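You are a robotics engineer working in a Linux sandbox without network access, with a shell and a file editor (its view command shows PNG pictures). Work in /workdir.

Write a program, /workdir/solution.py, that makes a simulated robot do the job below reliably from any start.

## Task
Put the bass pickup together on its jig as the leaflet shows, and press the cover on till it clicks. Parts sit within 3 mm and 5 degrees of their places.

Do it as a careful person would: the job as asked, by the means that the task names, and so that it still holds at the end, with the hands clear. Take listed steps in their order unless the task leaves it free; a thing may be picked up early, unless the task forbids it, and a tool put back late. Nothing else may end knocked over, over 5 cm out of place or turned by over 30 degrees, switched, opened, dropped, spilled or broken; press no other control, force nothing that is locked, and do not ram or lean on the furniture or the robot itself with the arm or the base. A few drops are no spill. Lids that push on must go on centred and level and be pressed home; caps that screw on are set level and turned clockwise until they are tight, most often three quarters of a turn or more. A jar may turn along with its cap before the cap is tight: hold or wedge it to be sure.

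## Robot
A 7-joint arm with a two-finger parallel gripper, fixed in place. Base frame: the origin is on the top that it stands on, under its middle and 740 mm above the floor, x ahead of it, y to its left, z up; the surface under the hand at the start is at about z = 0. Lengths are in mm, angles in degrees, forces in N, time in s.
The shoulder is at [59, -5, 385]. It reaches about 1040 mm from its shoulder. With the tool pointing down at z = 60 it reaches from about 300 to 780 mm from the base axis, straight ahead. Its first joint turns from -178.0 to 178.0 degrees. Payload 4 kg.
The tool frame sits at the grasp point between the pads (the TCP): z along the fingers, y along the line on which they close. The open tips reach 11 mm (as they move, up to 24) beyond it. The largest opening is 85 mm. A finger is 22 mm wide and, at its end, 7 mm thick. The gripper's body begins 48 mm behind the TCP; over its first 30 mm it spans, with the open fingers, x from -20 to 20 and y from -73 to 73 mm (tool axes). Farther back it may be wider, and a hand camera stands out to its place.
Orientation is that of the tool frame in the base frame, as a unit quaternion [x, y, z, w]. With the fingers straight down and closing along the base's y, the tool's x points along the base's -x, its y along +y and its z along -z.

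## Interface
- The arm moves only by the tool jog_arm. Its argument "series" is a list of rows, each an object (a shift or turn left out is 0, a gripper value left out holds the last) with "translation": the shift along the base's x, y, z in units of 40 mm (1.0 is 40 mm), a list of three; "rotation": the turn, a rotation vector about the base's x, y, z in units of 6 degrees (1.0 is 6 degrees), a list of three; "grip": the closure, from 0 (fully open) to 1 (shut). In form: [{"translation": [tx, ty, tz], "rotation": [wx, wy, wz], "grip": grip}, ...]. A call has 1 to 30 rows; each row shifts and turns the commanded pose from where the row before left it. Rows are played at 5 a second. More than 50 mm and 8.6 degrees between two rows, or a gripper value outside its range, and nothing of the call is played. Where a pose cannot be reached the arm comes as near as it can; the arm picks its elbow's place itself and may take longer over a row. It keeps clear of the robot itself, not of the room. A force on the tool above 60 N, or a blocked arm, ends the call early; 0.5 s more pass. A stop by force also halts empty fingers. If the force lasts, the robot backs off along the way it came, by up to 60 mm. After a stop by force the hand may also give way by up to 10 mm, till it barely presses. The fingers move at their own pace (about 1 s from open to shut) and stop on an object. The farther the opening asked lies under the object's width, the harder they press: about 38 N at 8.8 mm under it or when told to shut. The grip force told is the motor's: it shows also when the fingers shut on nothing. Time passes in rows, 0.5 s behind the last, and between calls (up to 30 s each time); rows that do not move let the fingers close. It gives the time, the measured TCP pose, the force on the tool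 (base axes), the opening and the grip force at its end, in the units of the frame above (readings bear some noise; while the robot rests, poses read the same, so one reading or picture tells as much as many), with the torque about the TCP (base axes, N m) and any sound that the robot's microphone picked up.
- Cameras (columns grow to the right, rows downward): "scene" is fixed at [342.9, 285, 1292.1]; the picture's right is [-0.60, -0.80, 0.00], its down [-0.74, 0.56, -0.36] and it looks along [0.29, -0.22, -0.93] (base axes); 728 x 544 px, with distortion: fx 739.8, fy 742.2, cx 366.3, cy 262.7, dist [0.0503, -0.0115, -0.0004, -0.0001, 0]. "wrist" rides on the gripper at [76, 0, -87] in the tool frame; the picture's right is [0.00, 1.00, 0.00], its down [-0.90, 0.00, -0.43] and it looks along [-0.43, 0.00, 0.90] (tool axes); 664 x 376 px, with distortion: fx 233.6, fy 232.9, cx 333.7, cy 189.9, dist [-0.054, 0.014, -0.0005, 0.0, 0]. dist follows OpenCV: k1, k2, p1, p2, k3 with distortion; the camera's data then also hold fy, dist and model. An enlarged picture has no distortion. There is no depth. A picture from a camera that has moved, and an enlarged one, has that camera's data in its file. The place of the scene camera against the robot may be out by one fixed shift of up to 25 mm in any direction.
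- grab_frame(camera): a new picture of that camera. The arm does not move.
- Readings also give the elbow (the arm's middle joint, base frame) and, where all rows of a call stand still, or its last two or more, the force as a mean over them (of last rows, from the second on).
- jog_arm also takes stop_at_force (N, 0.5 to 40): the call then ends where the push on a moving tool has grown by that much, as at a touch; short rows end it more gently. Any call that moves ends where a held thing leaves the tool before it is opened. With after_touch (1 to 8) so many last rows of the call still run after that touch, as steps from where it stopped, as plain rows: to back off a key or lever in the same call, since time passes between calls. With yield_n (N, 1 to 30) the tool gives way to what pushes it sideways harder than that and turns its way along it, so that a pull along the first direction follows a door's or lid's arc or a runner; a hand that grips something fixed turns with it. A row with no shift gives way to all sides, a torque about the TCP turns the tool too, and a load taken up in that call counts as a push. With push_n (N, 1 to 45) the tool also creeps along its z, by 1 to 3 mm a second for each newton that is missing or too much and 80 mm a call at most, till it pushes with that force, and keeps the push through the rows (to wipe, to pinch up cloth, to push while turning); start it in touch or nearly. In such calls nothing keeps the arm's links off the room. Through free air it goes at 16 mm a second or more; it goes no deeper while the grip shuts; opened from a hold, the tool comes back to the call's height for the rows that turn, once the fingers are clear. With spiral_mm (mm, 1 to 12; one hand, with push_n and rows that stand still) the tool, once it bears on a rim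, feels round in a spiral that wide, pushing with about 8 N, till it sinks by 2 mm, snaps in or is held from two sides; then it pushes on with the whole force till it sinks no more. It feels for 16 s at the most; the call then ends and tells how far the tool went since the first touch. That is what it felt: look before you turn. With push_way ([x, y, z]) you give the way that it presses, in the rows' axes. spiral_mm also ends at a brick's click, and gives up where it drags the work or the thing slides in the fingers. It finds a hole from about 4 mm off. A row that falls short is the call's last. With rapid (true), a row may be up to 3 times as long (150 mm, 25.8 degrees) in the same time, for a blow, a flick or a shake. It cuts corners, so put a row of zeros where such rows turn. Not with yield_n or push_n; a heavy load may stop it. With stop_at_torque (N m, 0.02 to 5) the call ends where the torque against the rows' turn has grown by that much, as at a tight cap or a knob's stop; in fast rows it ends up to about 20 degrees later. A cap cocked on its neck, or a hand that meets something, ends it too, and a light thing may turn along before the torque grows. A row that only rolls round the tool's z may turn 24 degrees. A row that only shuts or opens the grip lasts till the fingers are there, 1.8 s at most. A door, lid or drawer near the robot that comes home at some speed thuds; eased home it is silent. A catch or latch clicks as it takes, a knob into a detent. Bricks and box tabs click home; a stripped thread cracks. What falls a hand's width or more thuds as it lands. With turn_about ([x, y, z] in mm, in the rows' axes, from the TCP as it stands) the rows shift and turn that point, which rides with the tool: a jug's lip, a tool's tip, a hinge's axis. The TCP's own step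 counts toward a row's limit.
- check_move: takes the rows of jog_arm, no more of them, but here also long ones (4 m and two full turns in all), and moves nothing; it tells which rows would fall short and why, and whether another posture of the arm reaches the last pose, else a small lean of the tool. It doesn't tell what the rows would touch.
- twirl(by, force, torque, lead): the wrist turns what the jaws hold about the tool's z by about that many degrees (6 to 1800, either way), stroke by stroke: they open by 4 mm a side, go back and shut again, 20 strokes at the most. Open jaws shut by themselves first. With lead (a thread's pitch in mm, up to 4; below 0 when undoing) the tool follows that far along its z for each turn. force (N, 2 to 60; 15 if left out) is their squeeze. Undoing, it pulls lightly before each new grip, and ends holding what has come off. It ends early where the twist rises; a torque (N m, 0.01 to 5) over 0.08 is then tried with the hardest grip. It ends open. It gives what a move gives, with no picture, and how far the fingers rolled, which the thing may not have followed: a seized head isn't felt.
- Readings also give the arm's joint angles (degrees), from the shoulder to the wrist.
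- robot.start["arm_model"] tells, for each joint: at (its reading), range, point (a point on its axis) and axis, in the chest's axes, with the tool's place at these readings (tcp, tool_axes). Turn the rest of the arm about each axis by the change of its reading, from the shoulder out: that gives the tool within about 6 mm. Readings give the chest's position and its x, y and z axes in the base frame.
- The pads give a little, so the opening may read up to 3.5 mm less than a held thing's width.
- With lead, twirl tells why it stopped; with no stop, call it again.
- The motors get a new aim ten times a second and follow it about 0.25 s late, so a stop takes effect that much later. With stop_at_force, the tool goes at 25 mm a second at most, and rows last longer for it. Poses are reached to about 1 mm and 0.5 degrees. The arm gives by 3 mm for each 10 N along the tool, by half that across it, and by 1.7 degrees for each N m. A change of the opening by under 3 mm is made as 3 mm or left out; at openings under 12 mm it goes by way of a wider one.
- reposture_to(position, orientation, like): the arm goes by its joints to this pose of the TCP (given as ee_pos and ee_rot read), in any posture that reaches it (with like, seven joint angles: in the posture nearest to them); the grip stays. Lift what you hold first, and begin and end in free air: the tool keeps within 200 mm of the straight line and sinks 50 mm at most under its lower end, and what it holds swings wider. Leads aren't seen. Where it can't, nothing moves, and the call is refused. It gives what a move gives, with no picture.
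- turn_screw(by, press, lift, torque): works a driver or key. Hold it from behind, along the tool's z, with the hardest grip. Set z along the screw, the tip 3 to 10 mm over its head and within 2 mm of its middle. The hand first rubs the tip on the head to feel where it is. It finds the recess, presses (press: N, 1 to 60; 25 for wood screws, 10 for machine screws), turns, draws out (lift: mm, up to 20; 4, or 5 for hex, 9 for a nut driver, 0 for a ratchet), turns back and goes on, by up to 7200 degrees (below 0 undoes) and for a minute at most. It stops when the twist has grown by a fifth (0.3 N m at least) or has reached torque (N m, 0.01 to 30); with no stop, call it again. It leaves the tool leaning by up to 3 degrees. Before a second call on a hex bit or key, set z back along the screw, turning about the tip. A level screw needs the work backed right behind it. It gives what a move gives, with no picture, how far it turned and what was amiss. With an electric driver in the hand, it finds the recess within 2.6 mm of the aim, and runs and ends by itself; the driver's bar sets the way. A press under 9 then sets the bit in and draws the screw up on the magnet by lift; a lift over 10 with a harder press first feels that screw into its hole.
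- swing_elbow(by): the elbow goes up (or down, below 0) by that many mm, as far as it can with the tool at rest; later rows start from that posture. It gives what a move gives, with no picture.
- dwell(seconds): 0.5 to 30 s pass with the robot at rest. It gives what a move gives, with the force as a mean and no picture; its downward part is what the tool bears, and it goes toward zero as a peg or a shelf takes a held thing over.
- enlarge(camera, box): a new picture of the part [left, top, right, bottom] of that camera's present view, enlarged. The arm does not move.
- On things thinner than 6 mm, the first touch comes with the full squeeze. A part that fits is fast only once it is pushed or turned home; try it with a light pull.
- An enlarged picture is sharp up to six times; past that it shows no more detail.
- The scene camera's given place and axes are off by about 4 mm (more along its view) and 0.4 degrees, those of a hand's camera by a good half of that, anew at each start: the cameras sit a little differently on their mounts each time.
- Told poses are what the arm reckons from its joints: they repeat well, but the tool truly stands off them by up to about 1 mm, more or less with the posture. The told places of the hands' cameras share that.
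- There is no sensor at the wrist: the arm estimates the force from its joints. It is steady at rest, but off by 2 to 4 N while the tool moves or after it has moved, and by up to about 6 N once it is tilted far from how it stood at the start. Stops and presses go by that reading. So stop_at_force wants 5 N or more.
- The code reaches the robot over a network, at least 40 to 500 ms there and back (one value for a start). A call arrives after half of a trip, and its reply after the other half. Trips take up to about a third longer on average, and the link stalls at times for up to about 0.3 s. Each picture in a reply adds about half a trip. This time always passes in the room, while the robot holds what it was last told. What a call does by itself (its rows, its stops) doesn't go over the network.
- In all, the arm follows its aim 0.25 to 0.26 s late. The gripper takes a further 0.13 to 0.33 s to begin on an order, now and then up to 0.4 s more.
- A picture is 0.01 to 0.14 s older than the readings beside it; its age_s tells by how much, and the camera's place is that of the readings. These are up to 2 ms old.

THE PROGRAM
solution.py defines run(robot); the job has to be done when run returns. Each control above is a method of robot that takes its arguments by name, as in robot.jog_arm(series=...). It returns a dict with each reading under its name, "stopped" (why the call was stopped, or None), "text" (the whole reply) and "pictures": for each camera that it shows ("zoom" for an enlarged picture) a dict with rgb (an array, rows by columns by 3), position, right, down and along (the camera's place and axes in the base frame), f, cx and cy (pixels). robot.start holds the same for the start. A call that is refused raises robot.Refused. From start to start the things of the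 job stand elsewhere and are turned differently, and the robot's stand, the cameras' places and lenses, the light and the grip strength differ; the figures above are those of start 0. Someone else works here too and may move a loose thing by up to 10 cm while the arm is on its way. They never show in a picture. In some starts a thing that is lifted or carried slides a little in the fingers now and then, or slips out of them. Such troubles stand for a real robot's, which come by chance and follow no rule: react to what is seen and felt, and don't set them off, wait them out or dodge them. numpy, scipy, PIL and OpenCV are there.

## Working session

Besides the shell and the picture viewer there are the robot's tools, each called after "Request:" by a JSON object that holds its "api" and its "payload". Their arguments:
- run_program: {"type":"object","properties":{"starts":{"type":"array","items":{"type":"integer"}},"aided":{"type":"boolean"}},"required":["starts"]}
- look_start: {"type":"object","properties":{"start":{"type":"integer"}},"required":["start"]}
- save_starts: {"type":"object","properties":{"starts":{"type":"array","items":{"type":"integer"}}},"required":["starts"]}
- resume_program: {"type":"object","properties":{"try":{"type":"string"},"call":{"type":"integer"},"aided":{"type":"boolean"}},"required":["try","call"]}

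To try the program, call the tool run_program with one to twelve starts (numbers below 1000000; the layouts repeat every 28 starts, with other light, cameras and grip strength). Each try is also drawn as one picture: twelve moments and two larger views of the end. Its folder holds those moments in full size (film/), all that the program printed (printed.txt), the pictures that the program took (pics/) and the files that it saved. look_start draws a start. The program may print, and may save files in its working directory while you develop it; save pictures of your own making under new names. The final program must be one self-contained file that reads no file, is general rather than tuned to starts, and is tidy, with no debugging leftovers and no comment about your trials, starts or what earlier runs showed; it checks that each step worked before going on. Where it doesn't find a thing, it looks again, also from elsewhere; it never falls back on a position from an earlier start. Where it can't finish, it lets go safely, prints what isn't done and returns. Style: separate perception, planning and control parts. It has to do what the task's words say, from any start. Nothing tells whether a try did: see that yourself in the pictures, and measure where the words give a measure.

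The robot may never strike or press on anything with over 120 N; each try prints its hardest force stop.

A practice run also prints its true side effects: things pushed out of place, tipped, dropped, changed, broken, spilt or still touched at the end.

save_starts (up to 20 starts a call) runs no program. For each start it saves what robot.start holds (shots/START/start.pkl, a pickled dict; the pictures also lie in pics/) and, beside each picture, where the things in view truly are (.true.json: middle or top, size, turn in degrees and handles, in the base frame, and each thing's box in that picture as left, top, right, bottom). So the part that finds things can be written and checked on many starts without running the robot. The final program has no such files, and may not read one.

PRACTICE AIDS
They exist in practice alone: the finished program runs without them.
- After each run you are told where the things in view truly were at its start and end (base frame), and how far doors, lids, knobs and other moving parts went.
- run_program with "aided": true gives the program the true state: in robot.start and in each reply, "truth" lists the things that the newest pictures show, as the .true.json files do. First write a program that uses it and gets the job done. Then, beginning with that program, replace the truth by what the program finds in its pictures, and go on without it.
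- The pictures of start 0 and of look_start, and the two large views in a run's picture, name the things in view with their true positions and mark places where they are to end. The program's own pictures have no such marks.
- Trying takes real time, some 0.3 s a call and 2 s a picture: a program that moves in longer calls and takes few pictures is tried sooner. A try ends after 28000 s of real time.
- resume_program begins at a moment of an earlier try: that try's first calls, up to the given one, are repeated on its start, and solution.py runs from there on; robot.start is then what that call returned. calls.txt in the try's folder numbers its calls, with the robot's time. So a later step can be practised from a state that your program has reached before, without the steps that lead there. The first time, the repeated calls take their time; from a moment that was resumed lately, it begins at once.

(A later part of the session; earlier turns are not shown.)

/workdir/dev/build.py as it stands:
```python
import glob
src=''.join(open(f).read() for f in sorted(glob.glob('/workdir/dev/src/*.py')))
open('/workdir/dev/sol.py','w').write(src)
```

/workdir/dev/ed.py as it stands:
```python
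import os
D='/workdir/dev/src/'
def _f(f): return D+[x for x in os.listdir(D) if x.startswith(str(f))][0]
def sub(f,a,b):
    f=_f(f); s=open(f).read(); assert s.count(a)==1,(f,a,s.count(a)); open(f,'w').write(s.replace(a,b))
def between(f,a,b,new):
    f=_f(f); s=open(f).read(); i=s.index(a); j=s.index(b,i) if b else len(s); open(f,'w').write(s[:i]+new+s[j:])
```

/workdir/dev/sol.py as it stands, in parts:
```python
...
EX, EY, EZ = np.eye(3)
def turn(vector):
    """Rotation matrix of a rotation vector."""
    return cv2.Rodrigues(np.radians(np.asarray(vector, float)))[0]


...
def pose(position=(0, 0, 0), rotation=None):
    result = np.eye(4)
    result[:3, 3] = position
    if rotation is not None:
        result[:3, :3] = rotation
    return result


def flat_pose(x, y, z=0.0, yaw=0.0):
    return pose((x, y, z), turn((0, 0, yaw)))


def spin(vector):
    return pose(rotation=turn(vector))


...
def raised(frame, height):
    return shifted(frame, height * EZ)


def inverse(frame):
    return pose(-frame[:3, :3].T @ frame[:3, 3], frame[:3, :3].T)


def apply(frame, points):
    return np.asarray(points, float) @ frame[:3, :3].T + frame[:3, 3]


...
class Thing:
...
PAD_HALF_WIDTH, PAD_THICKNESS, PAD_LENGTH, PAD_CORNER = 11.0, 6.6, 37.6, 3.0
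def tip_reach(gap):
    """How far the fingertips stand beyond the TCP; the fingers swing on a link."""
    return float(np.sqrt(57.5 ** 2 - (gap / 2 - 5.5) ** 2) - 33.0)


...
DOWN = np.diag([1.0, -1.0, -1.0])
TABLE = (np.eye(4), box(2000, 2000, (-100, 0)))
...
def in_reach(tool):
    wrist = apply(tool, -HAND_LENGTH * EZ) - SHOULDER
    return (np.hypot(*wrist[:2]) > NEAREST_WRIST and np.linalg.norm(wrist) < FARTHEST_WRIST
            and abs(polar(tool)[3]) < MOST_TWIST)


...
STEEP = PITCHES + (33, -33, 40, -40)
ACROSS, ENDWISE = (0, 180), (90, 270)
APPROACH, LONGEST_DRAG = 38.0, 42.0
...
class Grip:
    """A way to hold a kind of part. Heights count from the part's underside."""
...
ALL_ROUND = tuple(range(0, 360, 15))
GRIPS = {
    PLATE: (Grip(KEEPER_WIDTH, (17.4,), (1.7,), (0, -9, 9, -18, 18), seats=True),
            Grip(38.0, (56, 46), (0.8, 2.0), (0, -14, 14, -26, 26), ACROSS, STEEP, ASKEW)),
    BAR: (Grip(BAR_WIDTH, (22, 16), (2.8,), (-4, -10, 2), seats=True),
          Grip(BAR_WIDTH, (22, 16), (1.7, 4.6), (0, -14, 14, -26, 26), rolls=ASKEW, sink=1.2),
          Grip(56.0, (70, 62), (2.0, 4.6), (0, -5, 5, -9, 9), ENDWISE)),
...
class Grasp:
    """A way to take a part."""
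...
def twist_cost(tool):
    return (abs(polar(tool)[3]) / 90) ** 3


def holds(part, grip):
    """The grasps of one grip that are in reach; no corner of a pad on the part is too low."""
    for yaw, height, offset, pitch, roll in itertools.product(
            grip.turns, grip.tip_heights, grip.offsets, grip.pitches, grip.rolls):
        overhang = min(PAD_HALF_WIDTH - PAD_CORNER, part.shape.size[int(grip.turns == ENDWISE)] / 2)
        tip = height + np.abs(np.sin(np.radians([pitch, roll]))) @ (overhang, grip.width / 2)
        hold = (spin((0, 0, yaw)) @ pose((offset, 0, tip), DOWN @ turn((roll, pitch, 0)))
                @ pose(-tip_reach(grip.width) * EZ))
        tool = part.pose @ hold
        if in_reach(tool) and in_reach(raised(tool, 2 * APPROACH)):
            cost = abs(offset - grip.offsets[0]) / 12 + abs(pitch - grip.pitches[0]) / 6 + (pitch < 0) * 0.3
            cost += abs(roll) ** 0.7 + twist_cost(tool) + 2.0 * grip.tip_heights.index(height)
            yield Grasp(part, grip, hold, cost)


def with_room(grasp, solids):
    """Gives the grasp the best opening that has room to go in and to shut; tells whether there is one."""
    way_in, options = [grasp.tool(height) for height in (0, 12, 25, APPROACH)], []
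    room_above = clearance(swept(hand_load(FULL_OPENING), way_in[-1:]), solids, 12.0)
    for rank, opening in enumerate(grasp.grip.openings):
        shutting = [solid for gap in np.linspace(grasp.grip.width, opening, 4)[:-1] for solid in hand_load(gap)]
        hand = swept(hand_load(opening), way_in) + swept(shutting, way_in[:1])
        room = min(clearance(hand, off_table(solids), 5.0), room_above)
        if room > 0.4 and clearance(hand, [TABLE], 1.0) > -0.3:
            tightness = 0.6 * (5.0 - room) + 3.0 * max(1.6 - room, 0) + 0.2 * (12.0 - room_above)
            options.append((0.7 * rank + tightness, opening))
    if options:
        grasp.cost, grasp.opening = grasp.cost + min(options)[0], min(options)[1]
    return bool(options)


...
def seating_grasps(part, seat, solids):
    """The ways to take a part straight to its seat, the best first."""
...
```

Request:
{"api": "resume_program", "payload": {"try": "055_start228", "call": 411, "aided": true}}

```text
start 228: the program ran to its end; ended at 716 s after 4 calls; force stops 0; side effects: pk pole1 is still touched; picture: runs/057_start228/film.png
truly, at the start (base frame, mm): pickup base plate middle [411.0, 466.0, 9.0], turned -49.0 degrees; ferrite bar middle [584.0, 615.0, 18.0], turned -134.0 degrees; ferrite bar middle [555.0, 643.0, 18.0], turned -134.0 degrees; pole piece middle [505.0, 531.0, 13.0], turned -147.0 degrees; pole piece middle [323.0, 118.0, 13.0], turned 125.0 degrees; pole piece middle [227.0, 290.0, 13.0], turned -138.0 degrees; pole piece middle [319.0, 179.0, 13.0], turned 142.0 degrees; wound coil middle [354.0, 255.0, 7.0], turned 10.0 degrees; pickup cover middle [460.0, 197.0, 12.0], turned 9.0 degrees; leaflet middle [668.0, 135.0, 133.0], turned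 -140.0 degrees; drilled block middle [311.0, 346.0, 7.0], turned -135.0 degrees
truly, at the end (base frame, mm): pickup base plate middle [555.0, 357.0, 29.0], turned -135.0 degrees; ferrite bar middle [548.0, 366.0, 26.0], turned -136.0 degrees; pole piece middle [562.0, 364.0, 35.0], turned -147.0 degrees; pole piece middle [486.0, 234.0, 4.0], turned -110.0 degrees; pole piece middle [535.0, 337.0, 35.0], turned -146.0 degrees; pole piece middle [549.0, 351.0, 35.0], turned 147.0 degrees; wound coil middle [556.0, 358.0, 37.0], turned 44.0 degrees; pickup cover middle [460.0, 197.0, 12.0], turned 9.0 degrees; drilled block middle [311.0, 346.0, 7.0], turned -135.0 degrees; leaflet middle [668.0, 135.0, 133.0], turned -140.0 degrees; parts rest middle [594.0, 605.0, 8.0], turned -134.0 degrees; black pickup middle [233.0, -85.0, 13.0], turned -133.0 degrees
clock: 713.9
ee_pos: [491.8, 250.1, 27.1]
ee_rot: [-0.571, 0.802, -0.099, -0.143]
wrist_force: [2.4, 0.3, 1.5]
wrist_torque: [-0.05, 0.55, -0.23]
finger_gap: 40.4
finger_force: 0.1
joint angles: [44.1, 65.9, 14.4, 75.2, -2.5, 56.5, -143.7]
elbow: [339.9, 264.0, 554.9]
joints allow a turn about the tool's z of: [70.0, -360.0]
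chest position: [0.1, -0.0, 384.7]
chest axes: [[1.0, 0.0, 0.0], [0.0, 1.0, 0.0], [0.0, 0.0, 1.0]]
clock: 715.5
ee_pos: [491.8, 250.1, 27.2]
ee_rot: [-0.571, 0.802, -0.099, -0.143]
wrist_force: [2.7, -0.9, 1.8]
mean force: [2.54, -0.23, 1.7]
wrist_torque: [0.19, 0.67, -0.37]
finger_gap: 0.0
finger_force: 30.9
joint angles: [44.2, 65.9, 14.4, 75.2, -2.5, 56.5, -143.7]
elbow: [339.9, 264.0, 554.9]
joints allow a turn about the tool's z of: [70.0, -360.0]
chest position: [0.1, -0.0, 384.7]
chest axes: [[1.0, 0.0, 0.0], [0.0, 1.0, 0.0], [0.0, 0.0, 1.0]]
clock: 716.3
ee_pos: [491.8, 250.1, 27.2]
ee_rot: [-0.571, 0.802, -0.099, -0.143]
wrist_force: [2.6, -0.8, 1.8]
mean force: [2.7, -0.85, 1.92]
wrist_torque: [0.18, 0.66, -0.36]
finger_gap: 0.0
finger_force: 30.5
joint angles: [44.2, 65.9, 14.4, 75.2, -2.5, 56.5, -143.7]
elbow: [339.9, 264.0, 554.9]
joints allow a turn about the tool's z of: [70.0, -360.0]
chest position: [0.1, -0.0, 384.7]
chest axes: [[1.0, 0.0, 0.0], [0.0, 1.0, 0.0], [0.0, 0.0, 1.0]]
```

```bash
cd /workdir; cp dev/plain_v9.py solution.py; ls runs | tail -2; ls runs/057*/pics
```

```text
056_start234
057_start228
453_zoom.json
453_zoom.png
456_zoom.json
456_zoom.png
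```

```bash
cd /workdir; cat > /tmp/e5.py <<'EOF'
import sys
sys.path.insert(0,'/workdir/dev')
from ed import sub, between
between('50','def holds(part, grip):','def with_room(','''def covers(hold, half_length, level, gap):
    """Whether the pads reach down to a level somewhere on a part that ends short of them."""
    line = np.outer(np.linspace(2 - half_length, half_length - 2, 25), EX) + level * EZ
    x, _, z = apply(inverse(hold), line).T
    return bool(np.any((np.abs(x) < PAD_HALF_WIDTH - 1) & (z < tip_reach(gap))))


def holds(part, grip):
    """The grasps of one grip that are in reach; the pads are neither too low on the part nor miss it."""
    half_length = part.shape.size[int(grip.turns == ENDWISE)] / 2
    overhang = min(PAD_HALF_WIDTH - PAD_CORNER, half_length)
    for height, offset, pitch, roll in itertools.product(grip.tip_heights, grip.offsets, grip.pitches, grip.rolls):
        tip = height + np.abs(np.sin(np.radians([pitch, roll]))) @ (overhang, grip.width / 2)
        hold = pose((offset, 0, tip), DOWN @ turn((roll, pitch, 0))) @ pose(-tip_reach(grip.width) * EZ)
        if not covers(hold, half_length, max(part.shape.size[2] - 2, height + 1.5), grip.width):
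            continue
        cost = abs(offset - grip.offsets[0]) / 12 + abs(pitch - grip.pitches[0]) / 6 + (pitch < 0) * 0.3
        cost += abs(roll) ** 0.7 + 2.0 * grip.tip_heights.index(height)
        for turned in (spin((0, 0, yaw)) @ hold for yaw in grip.turns):
            tool = part.pose @ turned
            if in_reach(tool) and in_reach(raised(tool, 2 * APPROACH)):
                yield Grasp(part, grip, turned, cost + twist_cost(tool))


''')
EOF
python3 /tmp/e5.py; python3 dev/build.py; cat > dev/t35.py <<'EOF'
import sys; sys.path.insert(0,'/workdir/dev')
from sol import *
from collections import defaultdict
for shape,grips in GRIPS.items():
    touch = Grip(0.0, (0.0,), (shape.size[2],), (0, -4, 4, -8, 8), ALL_ROUND[::2], STEEP)
    for gi,grip in enumerate(grips+(touch,)):
        half=shape.size[int(grip.turns==ENDWISE)]/2; over=min(8,half); out=[]; n=0
        for h,o,p,r in itertools.product(grip.tip_heights,grip.offsets,grip.pitches,grip.rolls):
            tip=h+np.abs(np.sin(np.radians([p,r])))@(over,grip.width/2)
            hold=pose((o,0,tip),DOWN@turn((r,p,0)))@pose(-tip_reach(grip.width)*EZ); n+=1
            if not covers(hold,half,max(shape.size[2]-2,h+1.5),grip.width): out.append((h,o,p,r))
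        d=defaultdict(list)
        for h,o,p,r in out:
            if r==0 and o>=0: d[h,o].append(p)
        print(shape.name,gi if grip is not touch else 'drag','out %d/%d'%(len(out),n),dict(d), 'rolls',sorted({abs(r) for *_,r in out}))
EOF
python3 dev/t35.py | cut -c1-330
```

```text
base plate 0 out 0/55 {} rolls []
base plate 1 out 486/750 {} rolls [8, 17]
base plate drag out 0/75 {} rolls []
ferrite bar 0 out 0/33 {} rolls []
ferrite bar 1 out 46/550 {(4.6, 26): [-15, -20, -26]} rolls [0, 8, 17]
ferrite bar 2 out 16/110 {(2.0, 9): [-26], (4.6, 5): [-15, -20, -26], (4.6, 9): [-10, -15, -20, -26]} rolls [0]
ferrite bar drag out 0/75 {} rolls []
coil 0 out 0/550 {} rolls []
coil 1 out 142/750 {} rolls [17]
coil drag out 0/75 {} rolls []
pole piece 0 out 0/66 {} rolls []
pole piece 1 out 12/90 {(18.5, 7): [-40], (22.3, 7): [-15, -20, -26, -33, -40]} rolls [0]
pole piece drag out 22/75 {(np.float64(26.0), 4): [-15, -20, -26, -33, -40], (np.float64(26.0), 8): [-10, -15, -20, -26, -33, -40]} rolls [0]
cover 0 out 0/550 {} rolls []
cover 1 out 134/750 {} rolls [17]
cover drag out 0/75 {} rolls []
ferrite bar on its edge 0 out 0/6 {} rolls []
ferrite bar on its edge 1 out 32/550 {(5.5, 26): [-20, -26]} rolls [0, 8, 17]
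ferrite bar on its edge 2 out 8/110 {(5.5, 5): [-26], (5.5, 9): [-15, -20, -26]} rolls [0]
ferrite bar on its edge drag out 0/75 {} rolls []
fallen pole piece 0 out 0/3 {} rolls []
fallen pole piece 1 out 6/110 {(0.8, 16): [-26], (2.3, 16): [-20, -26]} rolls [0]
fallen pole piece 2 out 8/110 {(3.5, 5): [-26], (3.5, 9): [-15, -20, -26]} rolls [0]
fallen pole piece drag out 8/75 {(np.float64(8.0), 8): [-20, -26, -33, -40]} rolls [0]
```

```bash
cd /workdir; cat > /tmp/e6.py <<'EOF'
import sys
sys.path.insert(0,'/workdir/dev')
from ed import sub, between
sub('50','"""Whether the pads reach down to a level somewhere on a part that ends short of them."""','"""Whether the pads reach down to a level somewhere between the two ends of a part."""')
EOF
python3 /tmp/e6.py; python3 dev/build.py; python3 -c "
import sys; sys.path.insert(0,'dev')
from sol import *
for s in GRIPS:
    t=Thing(s,flat_pose(500,0,0,30)); print(s.name,[len(list(holds(t,g))) for g in GRIPS[s]], len(seating_grasps(t,flat_pose(550,-100,20,0),[TABLE])))
"; awk '{ if (length($0)>116) print FILENAME": "FNR }' dev/sol.py; cp -r dev/src dev/src_v10; cp dev/sol.py dev/plain_v10.py; cp dev/sol.py solution.py
```

```text
base plate [55, 263] 6
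ferrite bar [33, 504, 188] 6
coil [550, 589] 6
pole piece [1254, 698] 6
cover [550, 597] 6
ferrite bar on its edge [12, 517, 204] 0
fallen pole piece [3, 104, 204] 0
```

Request:
{"api": "run_program", "payload": {"starts": [236,237,238,239,240,241,242,243,244,245,246,247]}}

```text
start 236: the program ran to its end; ended at 878 s after 422 calls; force stops 0; side effects: none; picture: runs/058_start236/film.png
truly, at the start (base frame, mm): pickup base plate middle [629.0, -27.0, 9.0], turned -123.0 degrees; ferrite bar middle [794.0, 4.0, 18.0], turned -176.0 degrees; ferrite bar middle [791.0, 44.0, 18.0], turned -176.0 degrees; pole piece middle [514.0, -83.0, 13.0], turned -130.0 degrees; pole piece middle [547.0, 50.0, 13.0], turned -106.0 degrees; pole piece middle [451.0, -103.0, 13.0], turned 62.0 degrees; pole piece middle [547.0, -19.0, 13.0], turned -152.0 degrees; wound coil middle [386.0, -122.0, 7.0], turned 125.0 degrees; pickup cover middle [468.0, -209.0, 12.0], turned 179.0 degrees
truly, at the end (base frame, mm): pickup base plate middle [595.0, -140.0, 29.0], turned 180.0 degrees; pole piece middle [605.0, -140.0, 35.0], turned -79.0 degrees; pole piece middle [586.0, -140.0, 35.0], turned -99.0 degrees; pole piece middle [567.0, -140.0, 35.0], turned 78.0 degrees; pole piece middle [624.0, -140.0, 35.0], turned -56.0 degrees; wound coil middle [595.0, -140.0, 37.0], turned 180.0 degrees; pickup cover middle [595.0, -140.0, 34.0], turned 180.0 degrees; leaflet middle [648.0, -384.0, 133.0], turned -172.0 degrees; parts rest middle [795.0, -11.0, 8.0], turned -176.0 degrees; drilled block middle [415.0, 25.0, 7.0], turned 180.0 degrees
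pole piece 2: the part slipped out of the fingers

start 237: the program ran to its end; ended at 726 s after 454 calls; force stops 0; side effects: none; picture: runs/058_start237/film.png
truly, at the start (base frame, mm): pickup base plate middle [644.0, -196.0, 21.0], turned -94.0 degrees; ferrite bar middle [710.0, -142.0, 18.0], turned 130.0 degrees; ferrite bar middle [741.0, -116.0, 18.0], turned 130.0 degrees; pole piece middle [455.0, 120.0, 13.0], turned -16.0 degrees; pole piece middle [563.0, 22.0, 13.0], turned -62.0 degrees; pole piece middle [369.0, 311.0, 13.0], turned -143.0 degrees; pole piece middle [582.0, -39.0, 13.0], turned 145.0 degrees; wound coil middle [595.0, 110.0, 7.0], turned 46.0 degrees; pickup cover middle [653.0, 36.0, 12.0], turned -154.0 degrees; drilled block middle [488.0, 184.0, 7.0], turned 135.0 degrees; leaflet middle [366.0, -250.0, 133.0], turned 141.0 degrees
truly, at the end (base frame, mm): pickup base plate middle [498.0, -60.0, 29.0], turned -45.0 degrees; pole piece middle [505.0, -67.0, 35.0], turned -78.0 degrees; pole piece middle [492.0, -53.0, 35.0], turned -100.0 degrees; pole piece middle [519.0, -80.0, 35.0], turned 121.0 degrees; pole piece middle [478.0, -40.0, 35.0], turned 101.0 degrees; wound coil middle [498.0, -60.0, 37.0], turned -45.0 degrees; pickup cover middle [498.0, -60.0, 34.0], turned 135.0 degrees; leaflet middle [366.0, -250.0, 133.0], turned 141.0 degrees; parts rest middle [699.0, -152.0, 8.0], turned 130.0 degrees; drilled block middle [488.0, 184.0, 7.0], turned 135.0 degrees
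base plate on the jig: the part slipped out of the fingers
pole piece 4: the part slipped out of the fingers

start 238: the program ran to its end; ended at 752 s after 399 calls; force stops 0; side effects: none; picture: runs/058_start238/film.png
truly, at the start (base frame, mm): pickup base plate middle [518.0, 55.0, 9.0], turned 128.0 degrees; ferrite bar middle [730.0, 19.0, 18.0], turned 176.0 degrees; ferrite bar middle [733.0, 59.0, 18.0], turned 176.0 degrees; pole piece middle [223.0, -109.0, 13.0], turned -76.0 degrees; pole piece middle [611.0, 85.0, 13.0], turned 14.0 degrees; pole piece middle [231.0, -158.0, 13.0], turned 128.0 degrees; pole piece middle [346.0, 69.0, 13.0], turned 150.0 degrees; wound coil middle [489.0, -24.0, 7.0], turned -123.0 degrees; pickup cover middle [390.0, -127.0, 12.0], turned 98.0 degrees; drilled block middle [365.0, 25.0, 7.0], turned 180.0 degrees
truly, at the end (base frame, mm): pickup base plate middle [545.0, -140.0, 29.0], turned 180.0 degrees; pole piece middle [574.0, -141.0, 35.0], turned -48.0 degrees; pole piece middle [517.0, -141.0, 35.0], turned -8.0 degrees; pole piece middle [555.0, -140.0, 35.0], turned 166.0 degrees; pole piece middle [536.0, -141.0, 35.0], turned 91.0 degrees; wound coil middle [545.0, -141.0, 37.0], turned 180.0 degrees; pickup cover middle [545.0, -140.0, 34.0], turned 180.0 degrees; leaflet middle [595.0, -389.0, 133.0], turned -171.0 degrees; parts rest middle [729.0, 4.0, 8.0], turned 176.0 degrees; drilled block middle [365.0, 25.0, 7.0], turned 180.0 degrees

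start 239: the program ran to its end; ended at 979 s after 546 calls; force stops 0; side effects: none; picture: runs/058_start239/film.png
truly, at the start (base frame, mm): pickup base plate middle [602.0, -216.0, 13.0], turned 37.0 degrees; ferrite bar middle [689.0, -99.0, 18.0], turned 157.0 degrees; ferrite bar middle [704.0, -62.0, 18.0], turned 157.0 degrees; pole piece middle [525.0, 226.0, 13.0], turned -167.0 degrees; pole piece middle [554.0, -50.0, 13.0], turned -5.0 degrees; pole piece middle [615.0, 147.0, 13.0], turned -117.0 degrees; pole piece middle [639.0, 130.0, 13.0], turned -155.0 degrees; wound coil middle [573.0, 45.0, 7.0], turned 63.0 degrees; pickup cover middle [361.0, 182.0, 12.0], turned -4.0 degrees; drilled block middle [488.0, 184.0, 7.0], turned 135.0 degrees
truly, at the end (base frame, mm): pickup base plate middle [499.0, -60.0, 29.0], turned -45.0 degrees; pole piece middle [519.0, -80.0, 35.0], turned 124.0 degrees; pole piece middle [478.0, -39.0, 35.0], turned -101.0 degrees; pole piece middle [492.0, -53.0, 35.0], turned -168.0 degrees; pole piece middle [505.0, -66.0, 35.0], turned 169.0 degrees; wound coil middle [498.0, -59.0, 37.0], turned -45.0 degrees; pickup cover middle [499.0, -60.0, 34.0], turned -45.0 degrees; leaflet middle [377.0, -277.0, 133.0], turned 140.0 degrees; parts rest middle [683.0, -113.0, 8.0], turned 157.0 degrees; drilled block middle [488.0, 184.0, 7.0], turned 135.0 degrees

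start 240: the program ran to its end; ended at 632 s after 391 calls; force stops 0; side effects: none; picture: runs/058_start240/film.png
truly, at the start (base frame, mm): pickup base plate middle [715.0, 54.0, 13.0], turned 11.0 degrees; ferrite bar middle [820.0, 18.0, 18.0], turned 151.0 degrees; ferrite bar middle [839.0, 53.0, 18.0], turned 151.0 degrees; pole piece middle [396.0, -88.0, 13.0], turned 85.0 degrees; pole piece middle [449.0, -63.0, 13.0], turned 38.0 degrees; pole piece middle [646.0, -23.0, 13.0], turned -74.0 degrees; pole piece middle [499.0, -54.0, 13.0], turned 44.0 degrees; wound coil middle [516.0, -8.0, 7.0], turned -10.0 degrees; pickup cover middle [475.0, -134.0, 12.0], turned -163.0 degrees; drilled block middle [465.0, 75.0, 7.0], turned 180.0 degrees
truly, at the end (base frame, mm): pickup base plate middle [645.0, -90.0, 29.0], turned 0.0 degrees; pole piece middle [616.0, -90.0, 35.0], turned 101.0 degrees; pole piece middle [635.0, -90.0, 35.0], turned 54.0 degrees; pole piece middle [673.0, -90.0, 35.0], turned -10.0 degrees; pole piece middle [654.0, -90.0, 35.0], turned 36.0 degrees; wound coil middle [645.0, -90.0, 37.0], turned 0.0 degrees; pickup cover middle [645.0, -90.0, 34.0], turned 179.0 degrees; leaflet middle [674.0, -330.0, 133.0], turned -180.0 degrees; parts rest middle [813.0, 5.0, 8.0], turned 151.0 degrees; drilled block middle [465.0, 75.0, 7.0], turned 180.0 degrees

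start 241: the program ran to its end; ended at 561 s after 376 calls; force stops 0; side effects: none; picture: runs/058_start241/film.png
truly, at the start (base frame, mm): pickup base plate middle [427.0, 428.0, 9.0], turned 95.0 degrees; ferrite bar middle [623.0, 562.0, 18.0], turned -120.0 degrees; ferrite bar middle [589.0, 582.0, 18.0], turned -120.0 degrees; pole piece middle [354.0, 321.0, 13.0], turned -107.0 degrees; pole piece middle [394.0, 222.0, 13.0], turned 59.0 degrees; pole piece middle [410.0, 202.0, 13.0], turned 48.0 degrees; pole piece middle [356.0, 242.0, 13.0], turned 145.0 degrees; wound coil middle [522.0, 481.0, 7.0], turned -41.0 degrees; pickup cover middle [474.0, 225.0, 12.0], turned -23.0 degrees; drilled block middle [311.0, 346.0, 7.0], turned -135.0 degrees; leaflet middle [750.0, 213.0, 133.0], turned -125.0 degrees; black pickup middle [233.0, -85.0, 13.0], turned -133.0 degrees
truly, at the end (base frame, mm): pickup base plate middle [556.0, 357.0, 29.0], turned 45.0 degrees; pole piece middle [536.0, 337.0, 35.0], turned -100.0 degrees; pole piece middle [562.0, 363.0, 35.0], turned 125.0 degrees; pole piece middle [576.0, 377.0, 35.0], turned 56.0 degrees; pole piece middle [549.0, 350.0, 35.0], turned 146.0 degrees; wound coil middle [556.0, 357.0, 37.0], turned 45.0 degrees; pickup cover middle [556.0, 357.0, 34.0], turned 45.0 degrees; leaflet middle [750.0, 213.0, 133.0], turned -125.0 degrees; parts rest middle [636.0, 554.0, 8.0], turned -120.0 degrees; drilled block middle [311.0, 346.0, 7.0], turned -135.0 degrees

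start 242: the program ran to its end; ended at 646 s after 375 calls; force stops 0; side effects: none; picture: runs/058_start242/film.png
truly, at the start (base frame, mm): pickup base plate middle [608.0, 57.0, 9.0], turned 28.0 degrees; ferrite bar middle [814.0, 57.0, 18.0], turned 180.0 degrees; ferrite bar middle [814.0, 97.0, 18.0], turned 180.0 degrees; pole piece middle [528.0, -49.0, 13.0], turned 80.0 degrees; pole piece middle [420.0, 133.0, 13.0], turned -4.0 degrees; pole piece middle [698.0, -23.0, 13.0], turned 37.0 degrees; pole piece middle [416.0, -131.0, 13.0], turned -9.0 degrees; wound coil middle [308.0, -63.0, 7.0], turned 2.0 degrees; pickup cover middle [490.0, -146.0, 12.0], turned 11.0 degrees; drilled block middle [465.0, 75.0, 7.0], turned 180.0 degrees
truly, at the end (base frame, mm): pickup base plate middle [645.0, -90.0, 29.0], turned 0.0 degrees; pole piece middle [655.0, -90.0, 35.0], turned 79.0 degrees; pole piece middle [636.0, -90.0, 35.0], turned -8.0 degrees; pole piece middle [674.0, -90.0, 35.0], turned 101.0 degrees; pole piece middle [617.0, -90.0, 35.0], turned 11.0 degrees; wound coil middle [646.0, -90.0, 37.0], turned 0.0 degrees; pickup cover middle [645.0, -90.0, 34.0], turned 0.0 degrees; leaflet middle [667.0, -338.0, 133.0], turned 176.0 degrees; parts rest middle [814.0, 42.0, 8.0], turned 180.0 degrees; drilled block middle [465.0, 75.0, 7.0], turned 180.0 degrees

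start 243: the program ran to its end; ended at 717 s after 430 calls; force stops 0; side effects: none; picture: runs/058_start243/film.png
truly, at the start (base frame, mm): pickup base plate middle [603.0, 29.0, 9.0], turned 64.0 degrees; ferrite bar middle [746.0, 69.0, 18.0], turned -172.0 degrees; ferrite bar middle [741.0, 108.0, 18.0], turned -172.0 degrees; pole piece middle [319.0, 7.0, 13.0], turned -147.0 degrees; pole piece middle [485.0, 29.0, 13.0], turned -18.0 degrees; pole piece middle [276.0, 0.0, 13.0], turned 130.0 degrees; pole piece middle [408.0, -143.0, 13.0], turned -55.0 degrees; wound coil middle [510.0, 94.0, 7.0], turned -163.0 degrees; pickup cover middle [332.0, -71.0, 12.0], turned 22.0 degrees; leaflet middle [487.0, -333.0, 133.0], turned 175.0 degrees; drilled block middle [365.0, 75.0, 7.0], turned 180.0 degrees
truly, at the end (base frame, mm): pickup base plate middle [545.0, -90.0, 29.0], turned 0.0 degrees; pole piece middle [516.0, -90.0, 35.0], turned -146.0 degrees; pole piece middle [535.0, -90.0, 35.0], turned -12.0 degrees; pole piece middle [573.0, -90.0, 35.0], turned 119.0 degrees; pole piece middle [555.0, -91.0, 35.0], turned -31.0 degrees; wound coil middle [545.0, -91.0, 37.0], turned -180.0 degrees; pickup cover middle [545.0, -90.0, 34.0], turned 0.0 degrees; leaflet middle [487.0, -333.0, 133.0], turned 175.0 degrees; drilled block middle [365.0, 75.0, 7.0], turned 180.0 degrees; parts rest middle [748.0, 54.0, 8.0], turned -172.0 degrees

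start 244: the program ran to its end; ended at 838 s after 458 calls; force stops 0; side effects: none; picture: runs/058_start244/film.png
truly, at the start (base frame, mm): pickup base plate middle [570.0, 18.0, 9.0], turned -44.0 degrees; ferrite bar middle [727.0, -59.0, 18.0], turned 133.0 degrees; ferrite bar middle [756.0, -32.0, 18.0], turned 133.0 degrees; pole piece middle [475.0, 126.0, 13.0], turned -14.0 degrees; pole piece middle [510.0, 87.0, 13.0], turned -14.0 degrees; pole piece middle [392.0, 225.0, 13.0], turned 146.0 degrees; pole piece middle [553.0, 102.0, 13.0], turned -163.0 degrees; wound coil middle [618.0, 57.0, 7.0], turned 176.0 degrees; pickup cover middle [373.0, 168.0, 12.0], turned -51.0 degrees; drilled block middle [488.0, 184.0, 7.0], turned 135.0 degrees; leaflet middle [374.0, -161.0, 133.0], turned 130.0 degrees; parts rest middle [716.0, -69.0, 8.0], turned 133.0 degrees
truly, at the end (base frame, mm): pickup base plate middle [498.0, -60.0, 29.0], turned -45.0 degrees; pole piece middle [519.0, -80.0, 35.0], turned -79.0 degrees; pole piece middle [478.0, -40.0, 35.0], turned -80.0 degrees; pole piece middle [491.0, -53.0, 35.0], turned 78.0 degrees; pole piece middle [505.0, -67.0, 35.0], turned 146.0 degrees; wound coil middle [498.0, -60.0, 37.0], turned 135.0 degrees; pickup cover middle [498.0, -60.0, 34.0], turned -45.0 degrees; leaflet middle [374.0, -161.0, 133.0], turned 130.0 degrees; parts rest middle [716.0, -69.0, 8.0], turned 133.0 degrees; drilled block middle [488.0, 184.0, 7.0], turned 135.0 degrees

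start 245: the program ran to its end; ended at 867 s after 552 calls; force stops 0; side effects: none; picture: runs/058_start245/film.png
truly, at the start (base frame, mm): pickup base plate middle [681.0, -184.0, 14.0], turned -40.0 degrees; ferrite bar middle [678.0, -60.0, 18.0], turned -172.0 degrees; ferrite bar middle [673.0, -20.0, 18.0], turned -172.0 degrees; pole piece middle [510.0, -67.0, 13.0], turned 136.0 degrees; pole piece middle [416.0, 10.0, 13.0], turned 107.0 degrees; pole piece middle [444.0, 10.0, 13.0], turned -123.0 degrees; pole piece middle [316.0, 24.0, 4.0], turned -164.0 degrees; wound coil middle [156.0, -85.0, 7.0], turned 145.0 degrees; pickup cover middle [280.0, -177.0, 12.0], turned 160.0 degrees; parts rest middle [680.0, -75.0, 8.0], turned -172.0 degrees; drilled block middle [288.0, -28.0, 7.0], turned -164.0 degrees
truly, at the end (base frame, mm): pickup base plate middle [495.0, -140.0, 29.0], turned 0.0 degrees; pole piece middle [505.0, -140.0, 35.0], turned 146.0 degrees; pole piece middle [486.0, -140.0, 35.0], turned 100.0 degrees; pole piece middle [467.0, -140.0, 35.0], turned -125.0 degrees; pole piece middle [524.0, -140.0, 35.0], turned 32.0 degrees; wound coil middle [495.0, -140.0, 37.0], turned 180.0 degrees; pickup cover middle [495.0, -140.0, 34.0], turned 180.0 degrees; leaflet middle [471.0, -380.0, 133.0], turned -175.0 degrees; parts rest middle [680.0, -75.0, 8.0], turned -172.0 degrees; drilled block middle [288.0, -28.0, 7.0], turned -164.0 degrees
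pole piece 4: a pose was out of reach

start 246: the program ran to its end; ended at 813 s after 419 calls; force stops 0; side effects: none; picture: runs/058_start246/film.png
truly, at the start (base frame, mm): pickup base plate middle [637.0, 7.0, 19.0], turned 106.0 degrees; ferrite bar middle [831.0, -37.0, 18.0], turned -157.0 degrees; ferrite bar middle [815.0, 0.0, 18.0], turned -157.0 degrees; pole piece middle [702.0, -10.0, 13.0], turned 172.0 degrees; pole piece middle [318.0, -104.0, 13.0], turned -110.0 degrees; pole piece middle [678.0, -212.0, 13.0], turned -22.0 degrees; pole piece middle [356.0, -62.0, 13.0], turned -74.0 degrees; wound coil middle [616.0, -12.0, 7.0], turned -67.0 degrees; pickup cover middle [502.0, -80.0, 12.0], turned 69.0 degrees; drilled block middle [465.0, 25.0, 7.0], turned 180.0 degrees; leaflet middle [679.0, -390.0, 133.0], turned -168.0 degrees; parts rest middle [836.0, -51.0, 8.0], turned -157.0 degrees
truly, at the end (base frame, mm): pickup base plate middle [645.0, -140.0, 29.0], turned -180.0 degrees; pole piece middle [616.0, -140.0, 35.0], turned 169.0 degrees; pole piece middle [654.0, -140.0, 35.0], turned -104.0 degrees; pole piece middle [673.0, -140.0, 35.0], turned -22.0 degrees; pole piece middle [635.0, -140.0, 35.0], turned -56.0 degrees; wound coil middle [644.0, -140.0, 37.0], turned 0.0 degrees; pickup cover middle [645.0, -140.0, 34.0], turned 0.0 degrees; leaflet middle [679.0, -390.0, 133.0], turned -168.0 degrees; parts rest middle [836.0, -51.0, 8.0], turned -157.0 degrees; drilled block middle [465.0, 25.0, 7.0], turned 180.0 degrees
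coil on its posts: there is no way to take a coil

start 247: the program ran to its end; ended at 1121 s after 684 calls; force stops 0; side effects: none; picture: runs/058_start247/film.png
truly, at the start (base frame, mm): pickup base plate middle [681.0, -214.0, 15.0], turned -27.0 degrees; ferrite bar middle [722.0, -121.0, 18.0], turned 146.0 degrees; ferrite bar middle [745.0, -88.0, 18.0], turned 146.0 degrees; pole piece middle [421.0, -53.0, 13.0], turned 105.0 degrees; pole piece middle [347.0, 15.0, 13.0], turned -138.0 degrees; pole piece middle [519.0, 43.0, 13.0], turned -169.0 degrees; pole piece middle [303.0, 228.0, 13.0], turned 90.0 degrees; wound coil middle [385.0, 72.0, 7.0], turned -172.0 degrees; pickup cover middle [598.0, 53.0, 12.0], turned -41.0 degrees; leaflet middle [379.0, -244.0, 133.0], turned 126.0 degrees; parts rest middle [713.0, -134.0, 8.0], turned 146.0 degrees; drilled block middle [488.0, 184.0, 7.0], turned 135.0 degrees
truly, at the end (base frame, mm): pickup base plate middle [499.0, -60.0, 29.0], turned -45.0 degrees; pole piece middle [479.0, -40.0, 35.0], turned 10.0 degrees; pole piece middle [506.0, -66.0, 35.0], turned 169.0 degrees; pole piece middle [492.0, -53.0, 35.0], turned 146.0 degrees; pole piece middle [519.0, -80.0, 35.0], turned 6.0 degrees; wound coil middle [499.0, -60.0, 37.0], turned 135.0 degrees; pickup cover middle [499.0, -60.0, 34.0], turned -45.0 degrees; leaflet middle [379.0, -244.0, 133.0], turned 126.0 degrees; parts rest middle [713.0, -134.0, 8.0], turned 146.0 degrees; drilled block middle [488.0, 184.0, 7.0], turned 135.0 degrees
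base plate on the jig: the part slipped out of the fingers
ferrite bar 2: the fingers did not close well on the ferrite bar
ferrite bar 2: the part slipped out of the fingers
cover pressed on: the part slipped out of the fingers
```

```bash
cd /workdir; python3 dev/barcheck.py 058 "{236:(595,-140,0),237:(498,-60,135),238:(545,-140,0),239:(499,-60,135),240:(645,-90,0),241:(556,357,45),242:(645,-90,0),243:(545,-90,0),244:(498,-60,135),245:(495,-140,0),246:(645,-140,0),247:(499,-60,135)}"; python3 - <<'EOF'
import glob,cv2,numpy as np
t=[]
for s in range(236,248):
    f=sorted(glob.glob(f'runs/058_start{s}/pics/*_zoom.png'))[-1]
    im=cv2.resize(cv2.imread(f),(400,226)); cv2.putText(im,str(s),(5,22),0,0.7,(0,255,255),2); t.append(im)
end=np.vstack([np.hstack(t[i:i+4]) for i in range(0,12,4)])
cv2.imwrite('both_058.png',np.vstack([cv2.imread('bars_058.png'),end]))
EOF
```

```text
236 180_zoom.json match 0.59 [[-0.4, -11.8], [-0.5, 11.9]] [0.5, 0.2]
237 208_zoom.json match 0.62 [[-1.1, -11.1], [-1.5, 11.8]] [0.9, 0.2]
238 204_zoom.json match 0.79 [[0.2, -11.6], [0.1, 11.9]] [0.1, -0.0]
239 283_zoom.json match 0.65 [[0.5, -11.6], [0.6, 12.6]] [0.5, 0.4]
240 177_zoom.json match 0.79 [[-0.0, -13.2], [-1.0, 11.4]] [-0.3, -0.2]
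241 177_zoom.json match 0.64 [[-0.3, -11.4], [-0.9, 11.9]] [-0.2, 1.3]
242 176_zoom.json match 0.74 [[-0.0, -11.5], [0.1, 12.2]] [-0.3, -0.4]
243 188_zoom.json match 0.85 [[0.7, -11.6], [-1.4, 10.9]] [0.1, 1.2]
244 190_zoom.json match 0.77 [[-0.1, -13.1], [-0.2, 11.1]] [0.0, 0.5]
245 246_zoom.json match 0.55 [[-1.7, -11.7], [-1.5, 11.9]] [-0.2, -0.0]
246 196_zoom.json match 0.70 [[-0.3, -11.8], [-0.3, 11.3]] [0.0, -0.1]
247 460_zoom.json match 0.70 [[-0.1, -11.5], [0.0, 11.9]] [-0.3, -0.2]
```

View /workdir/both_058.png

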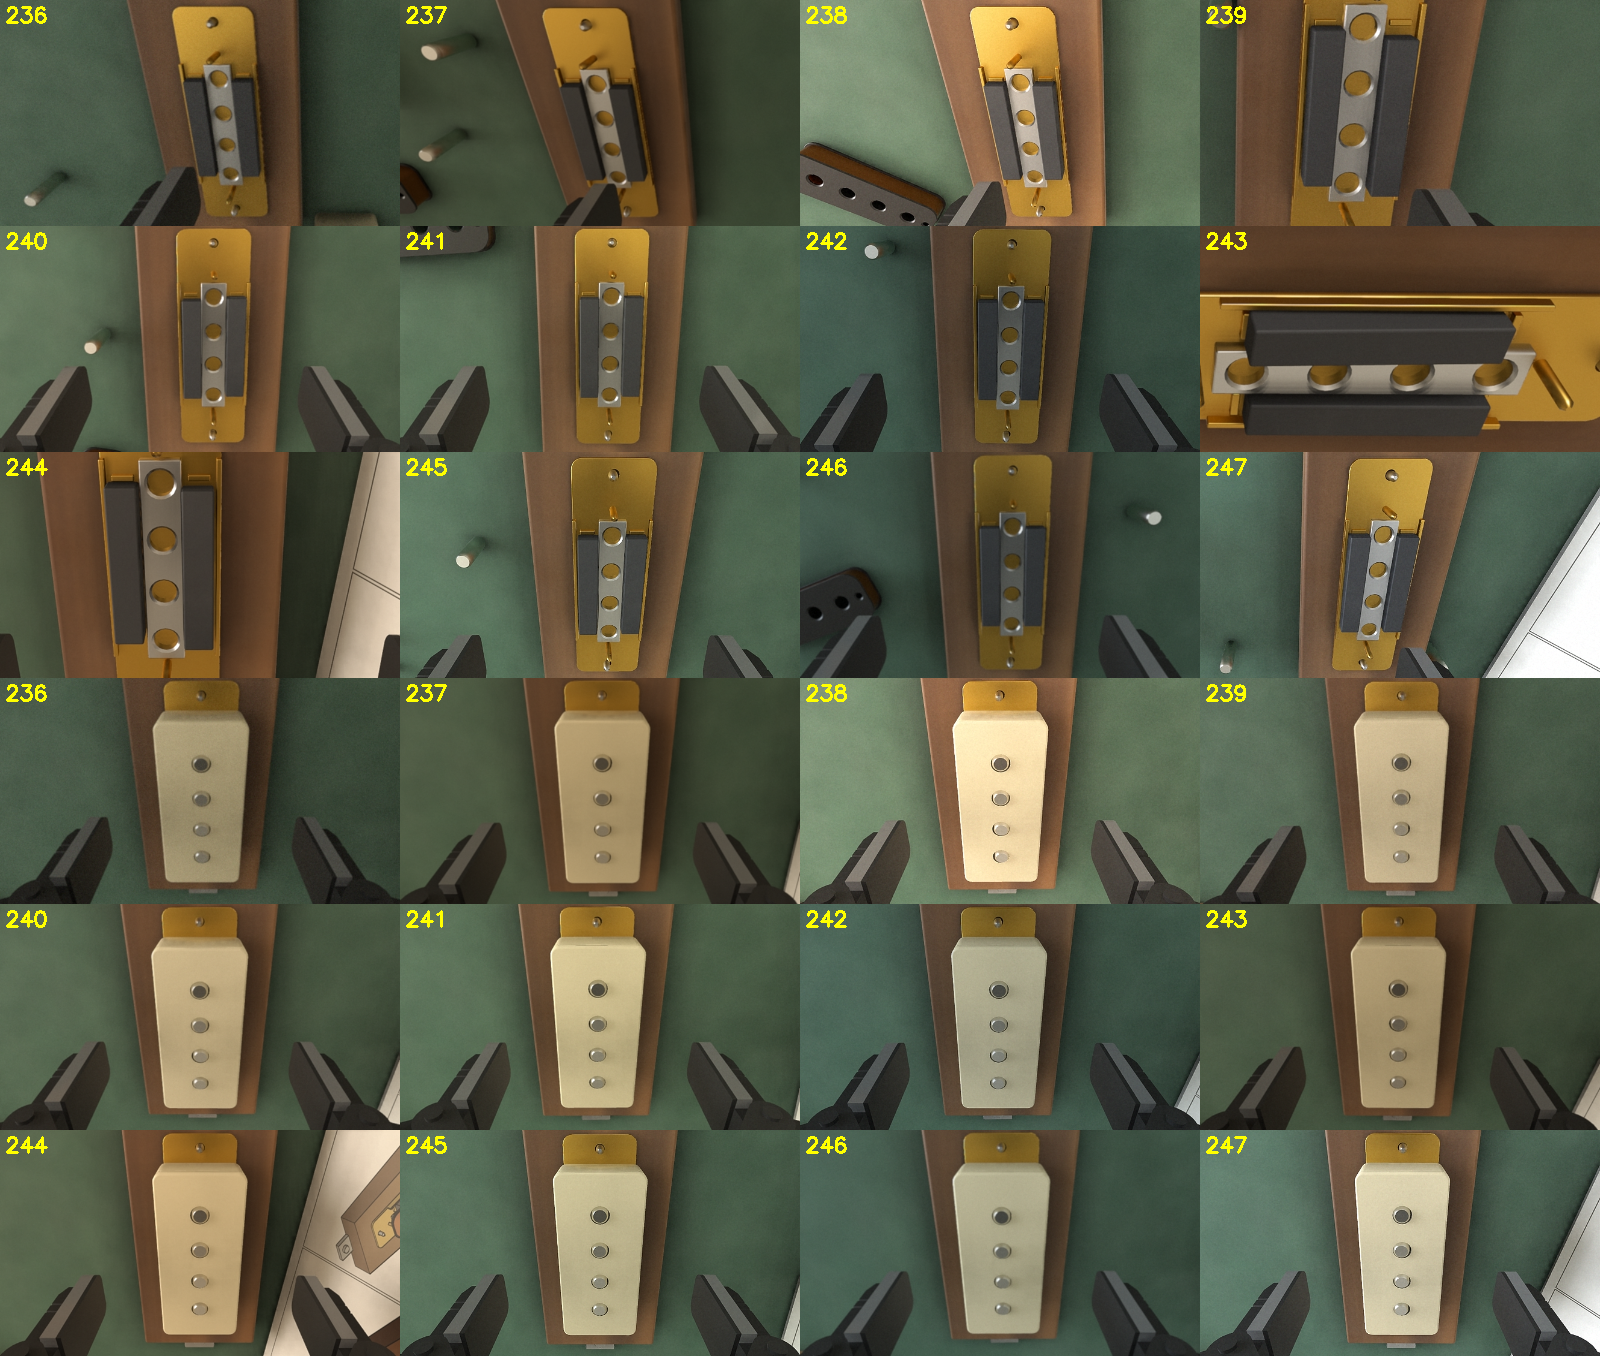

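```bash
cd /workdir; python3 - <<'EOF'
import glob,cv2,numpy as np,os
fs=[f for f in sorted(glob.glob('runs/058_start243/pics/*_zoom.png')) if 165<int(os.path.basename(f)[:3])<245]
t=[]
for f in fs:
    im=cv2.resize(cv2.imread(f),(400,226)); cv2.putText(im,os.path.basename(f)[:3],(3,20),0,0.7,(0,255,255),2); t.append(im)
while len(t)%4: t.append(0*t[0])
cv2.imwrite('m243.png',np.vstack([np.hstack(t[i:i+4]) for i in range(0,len(t),4)]))
EOF
cmp solution.py dev/plain_v10.py && echo v10
```

```text
v10
```

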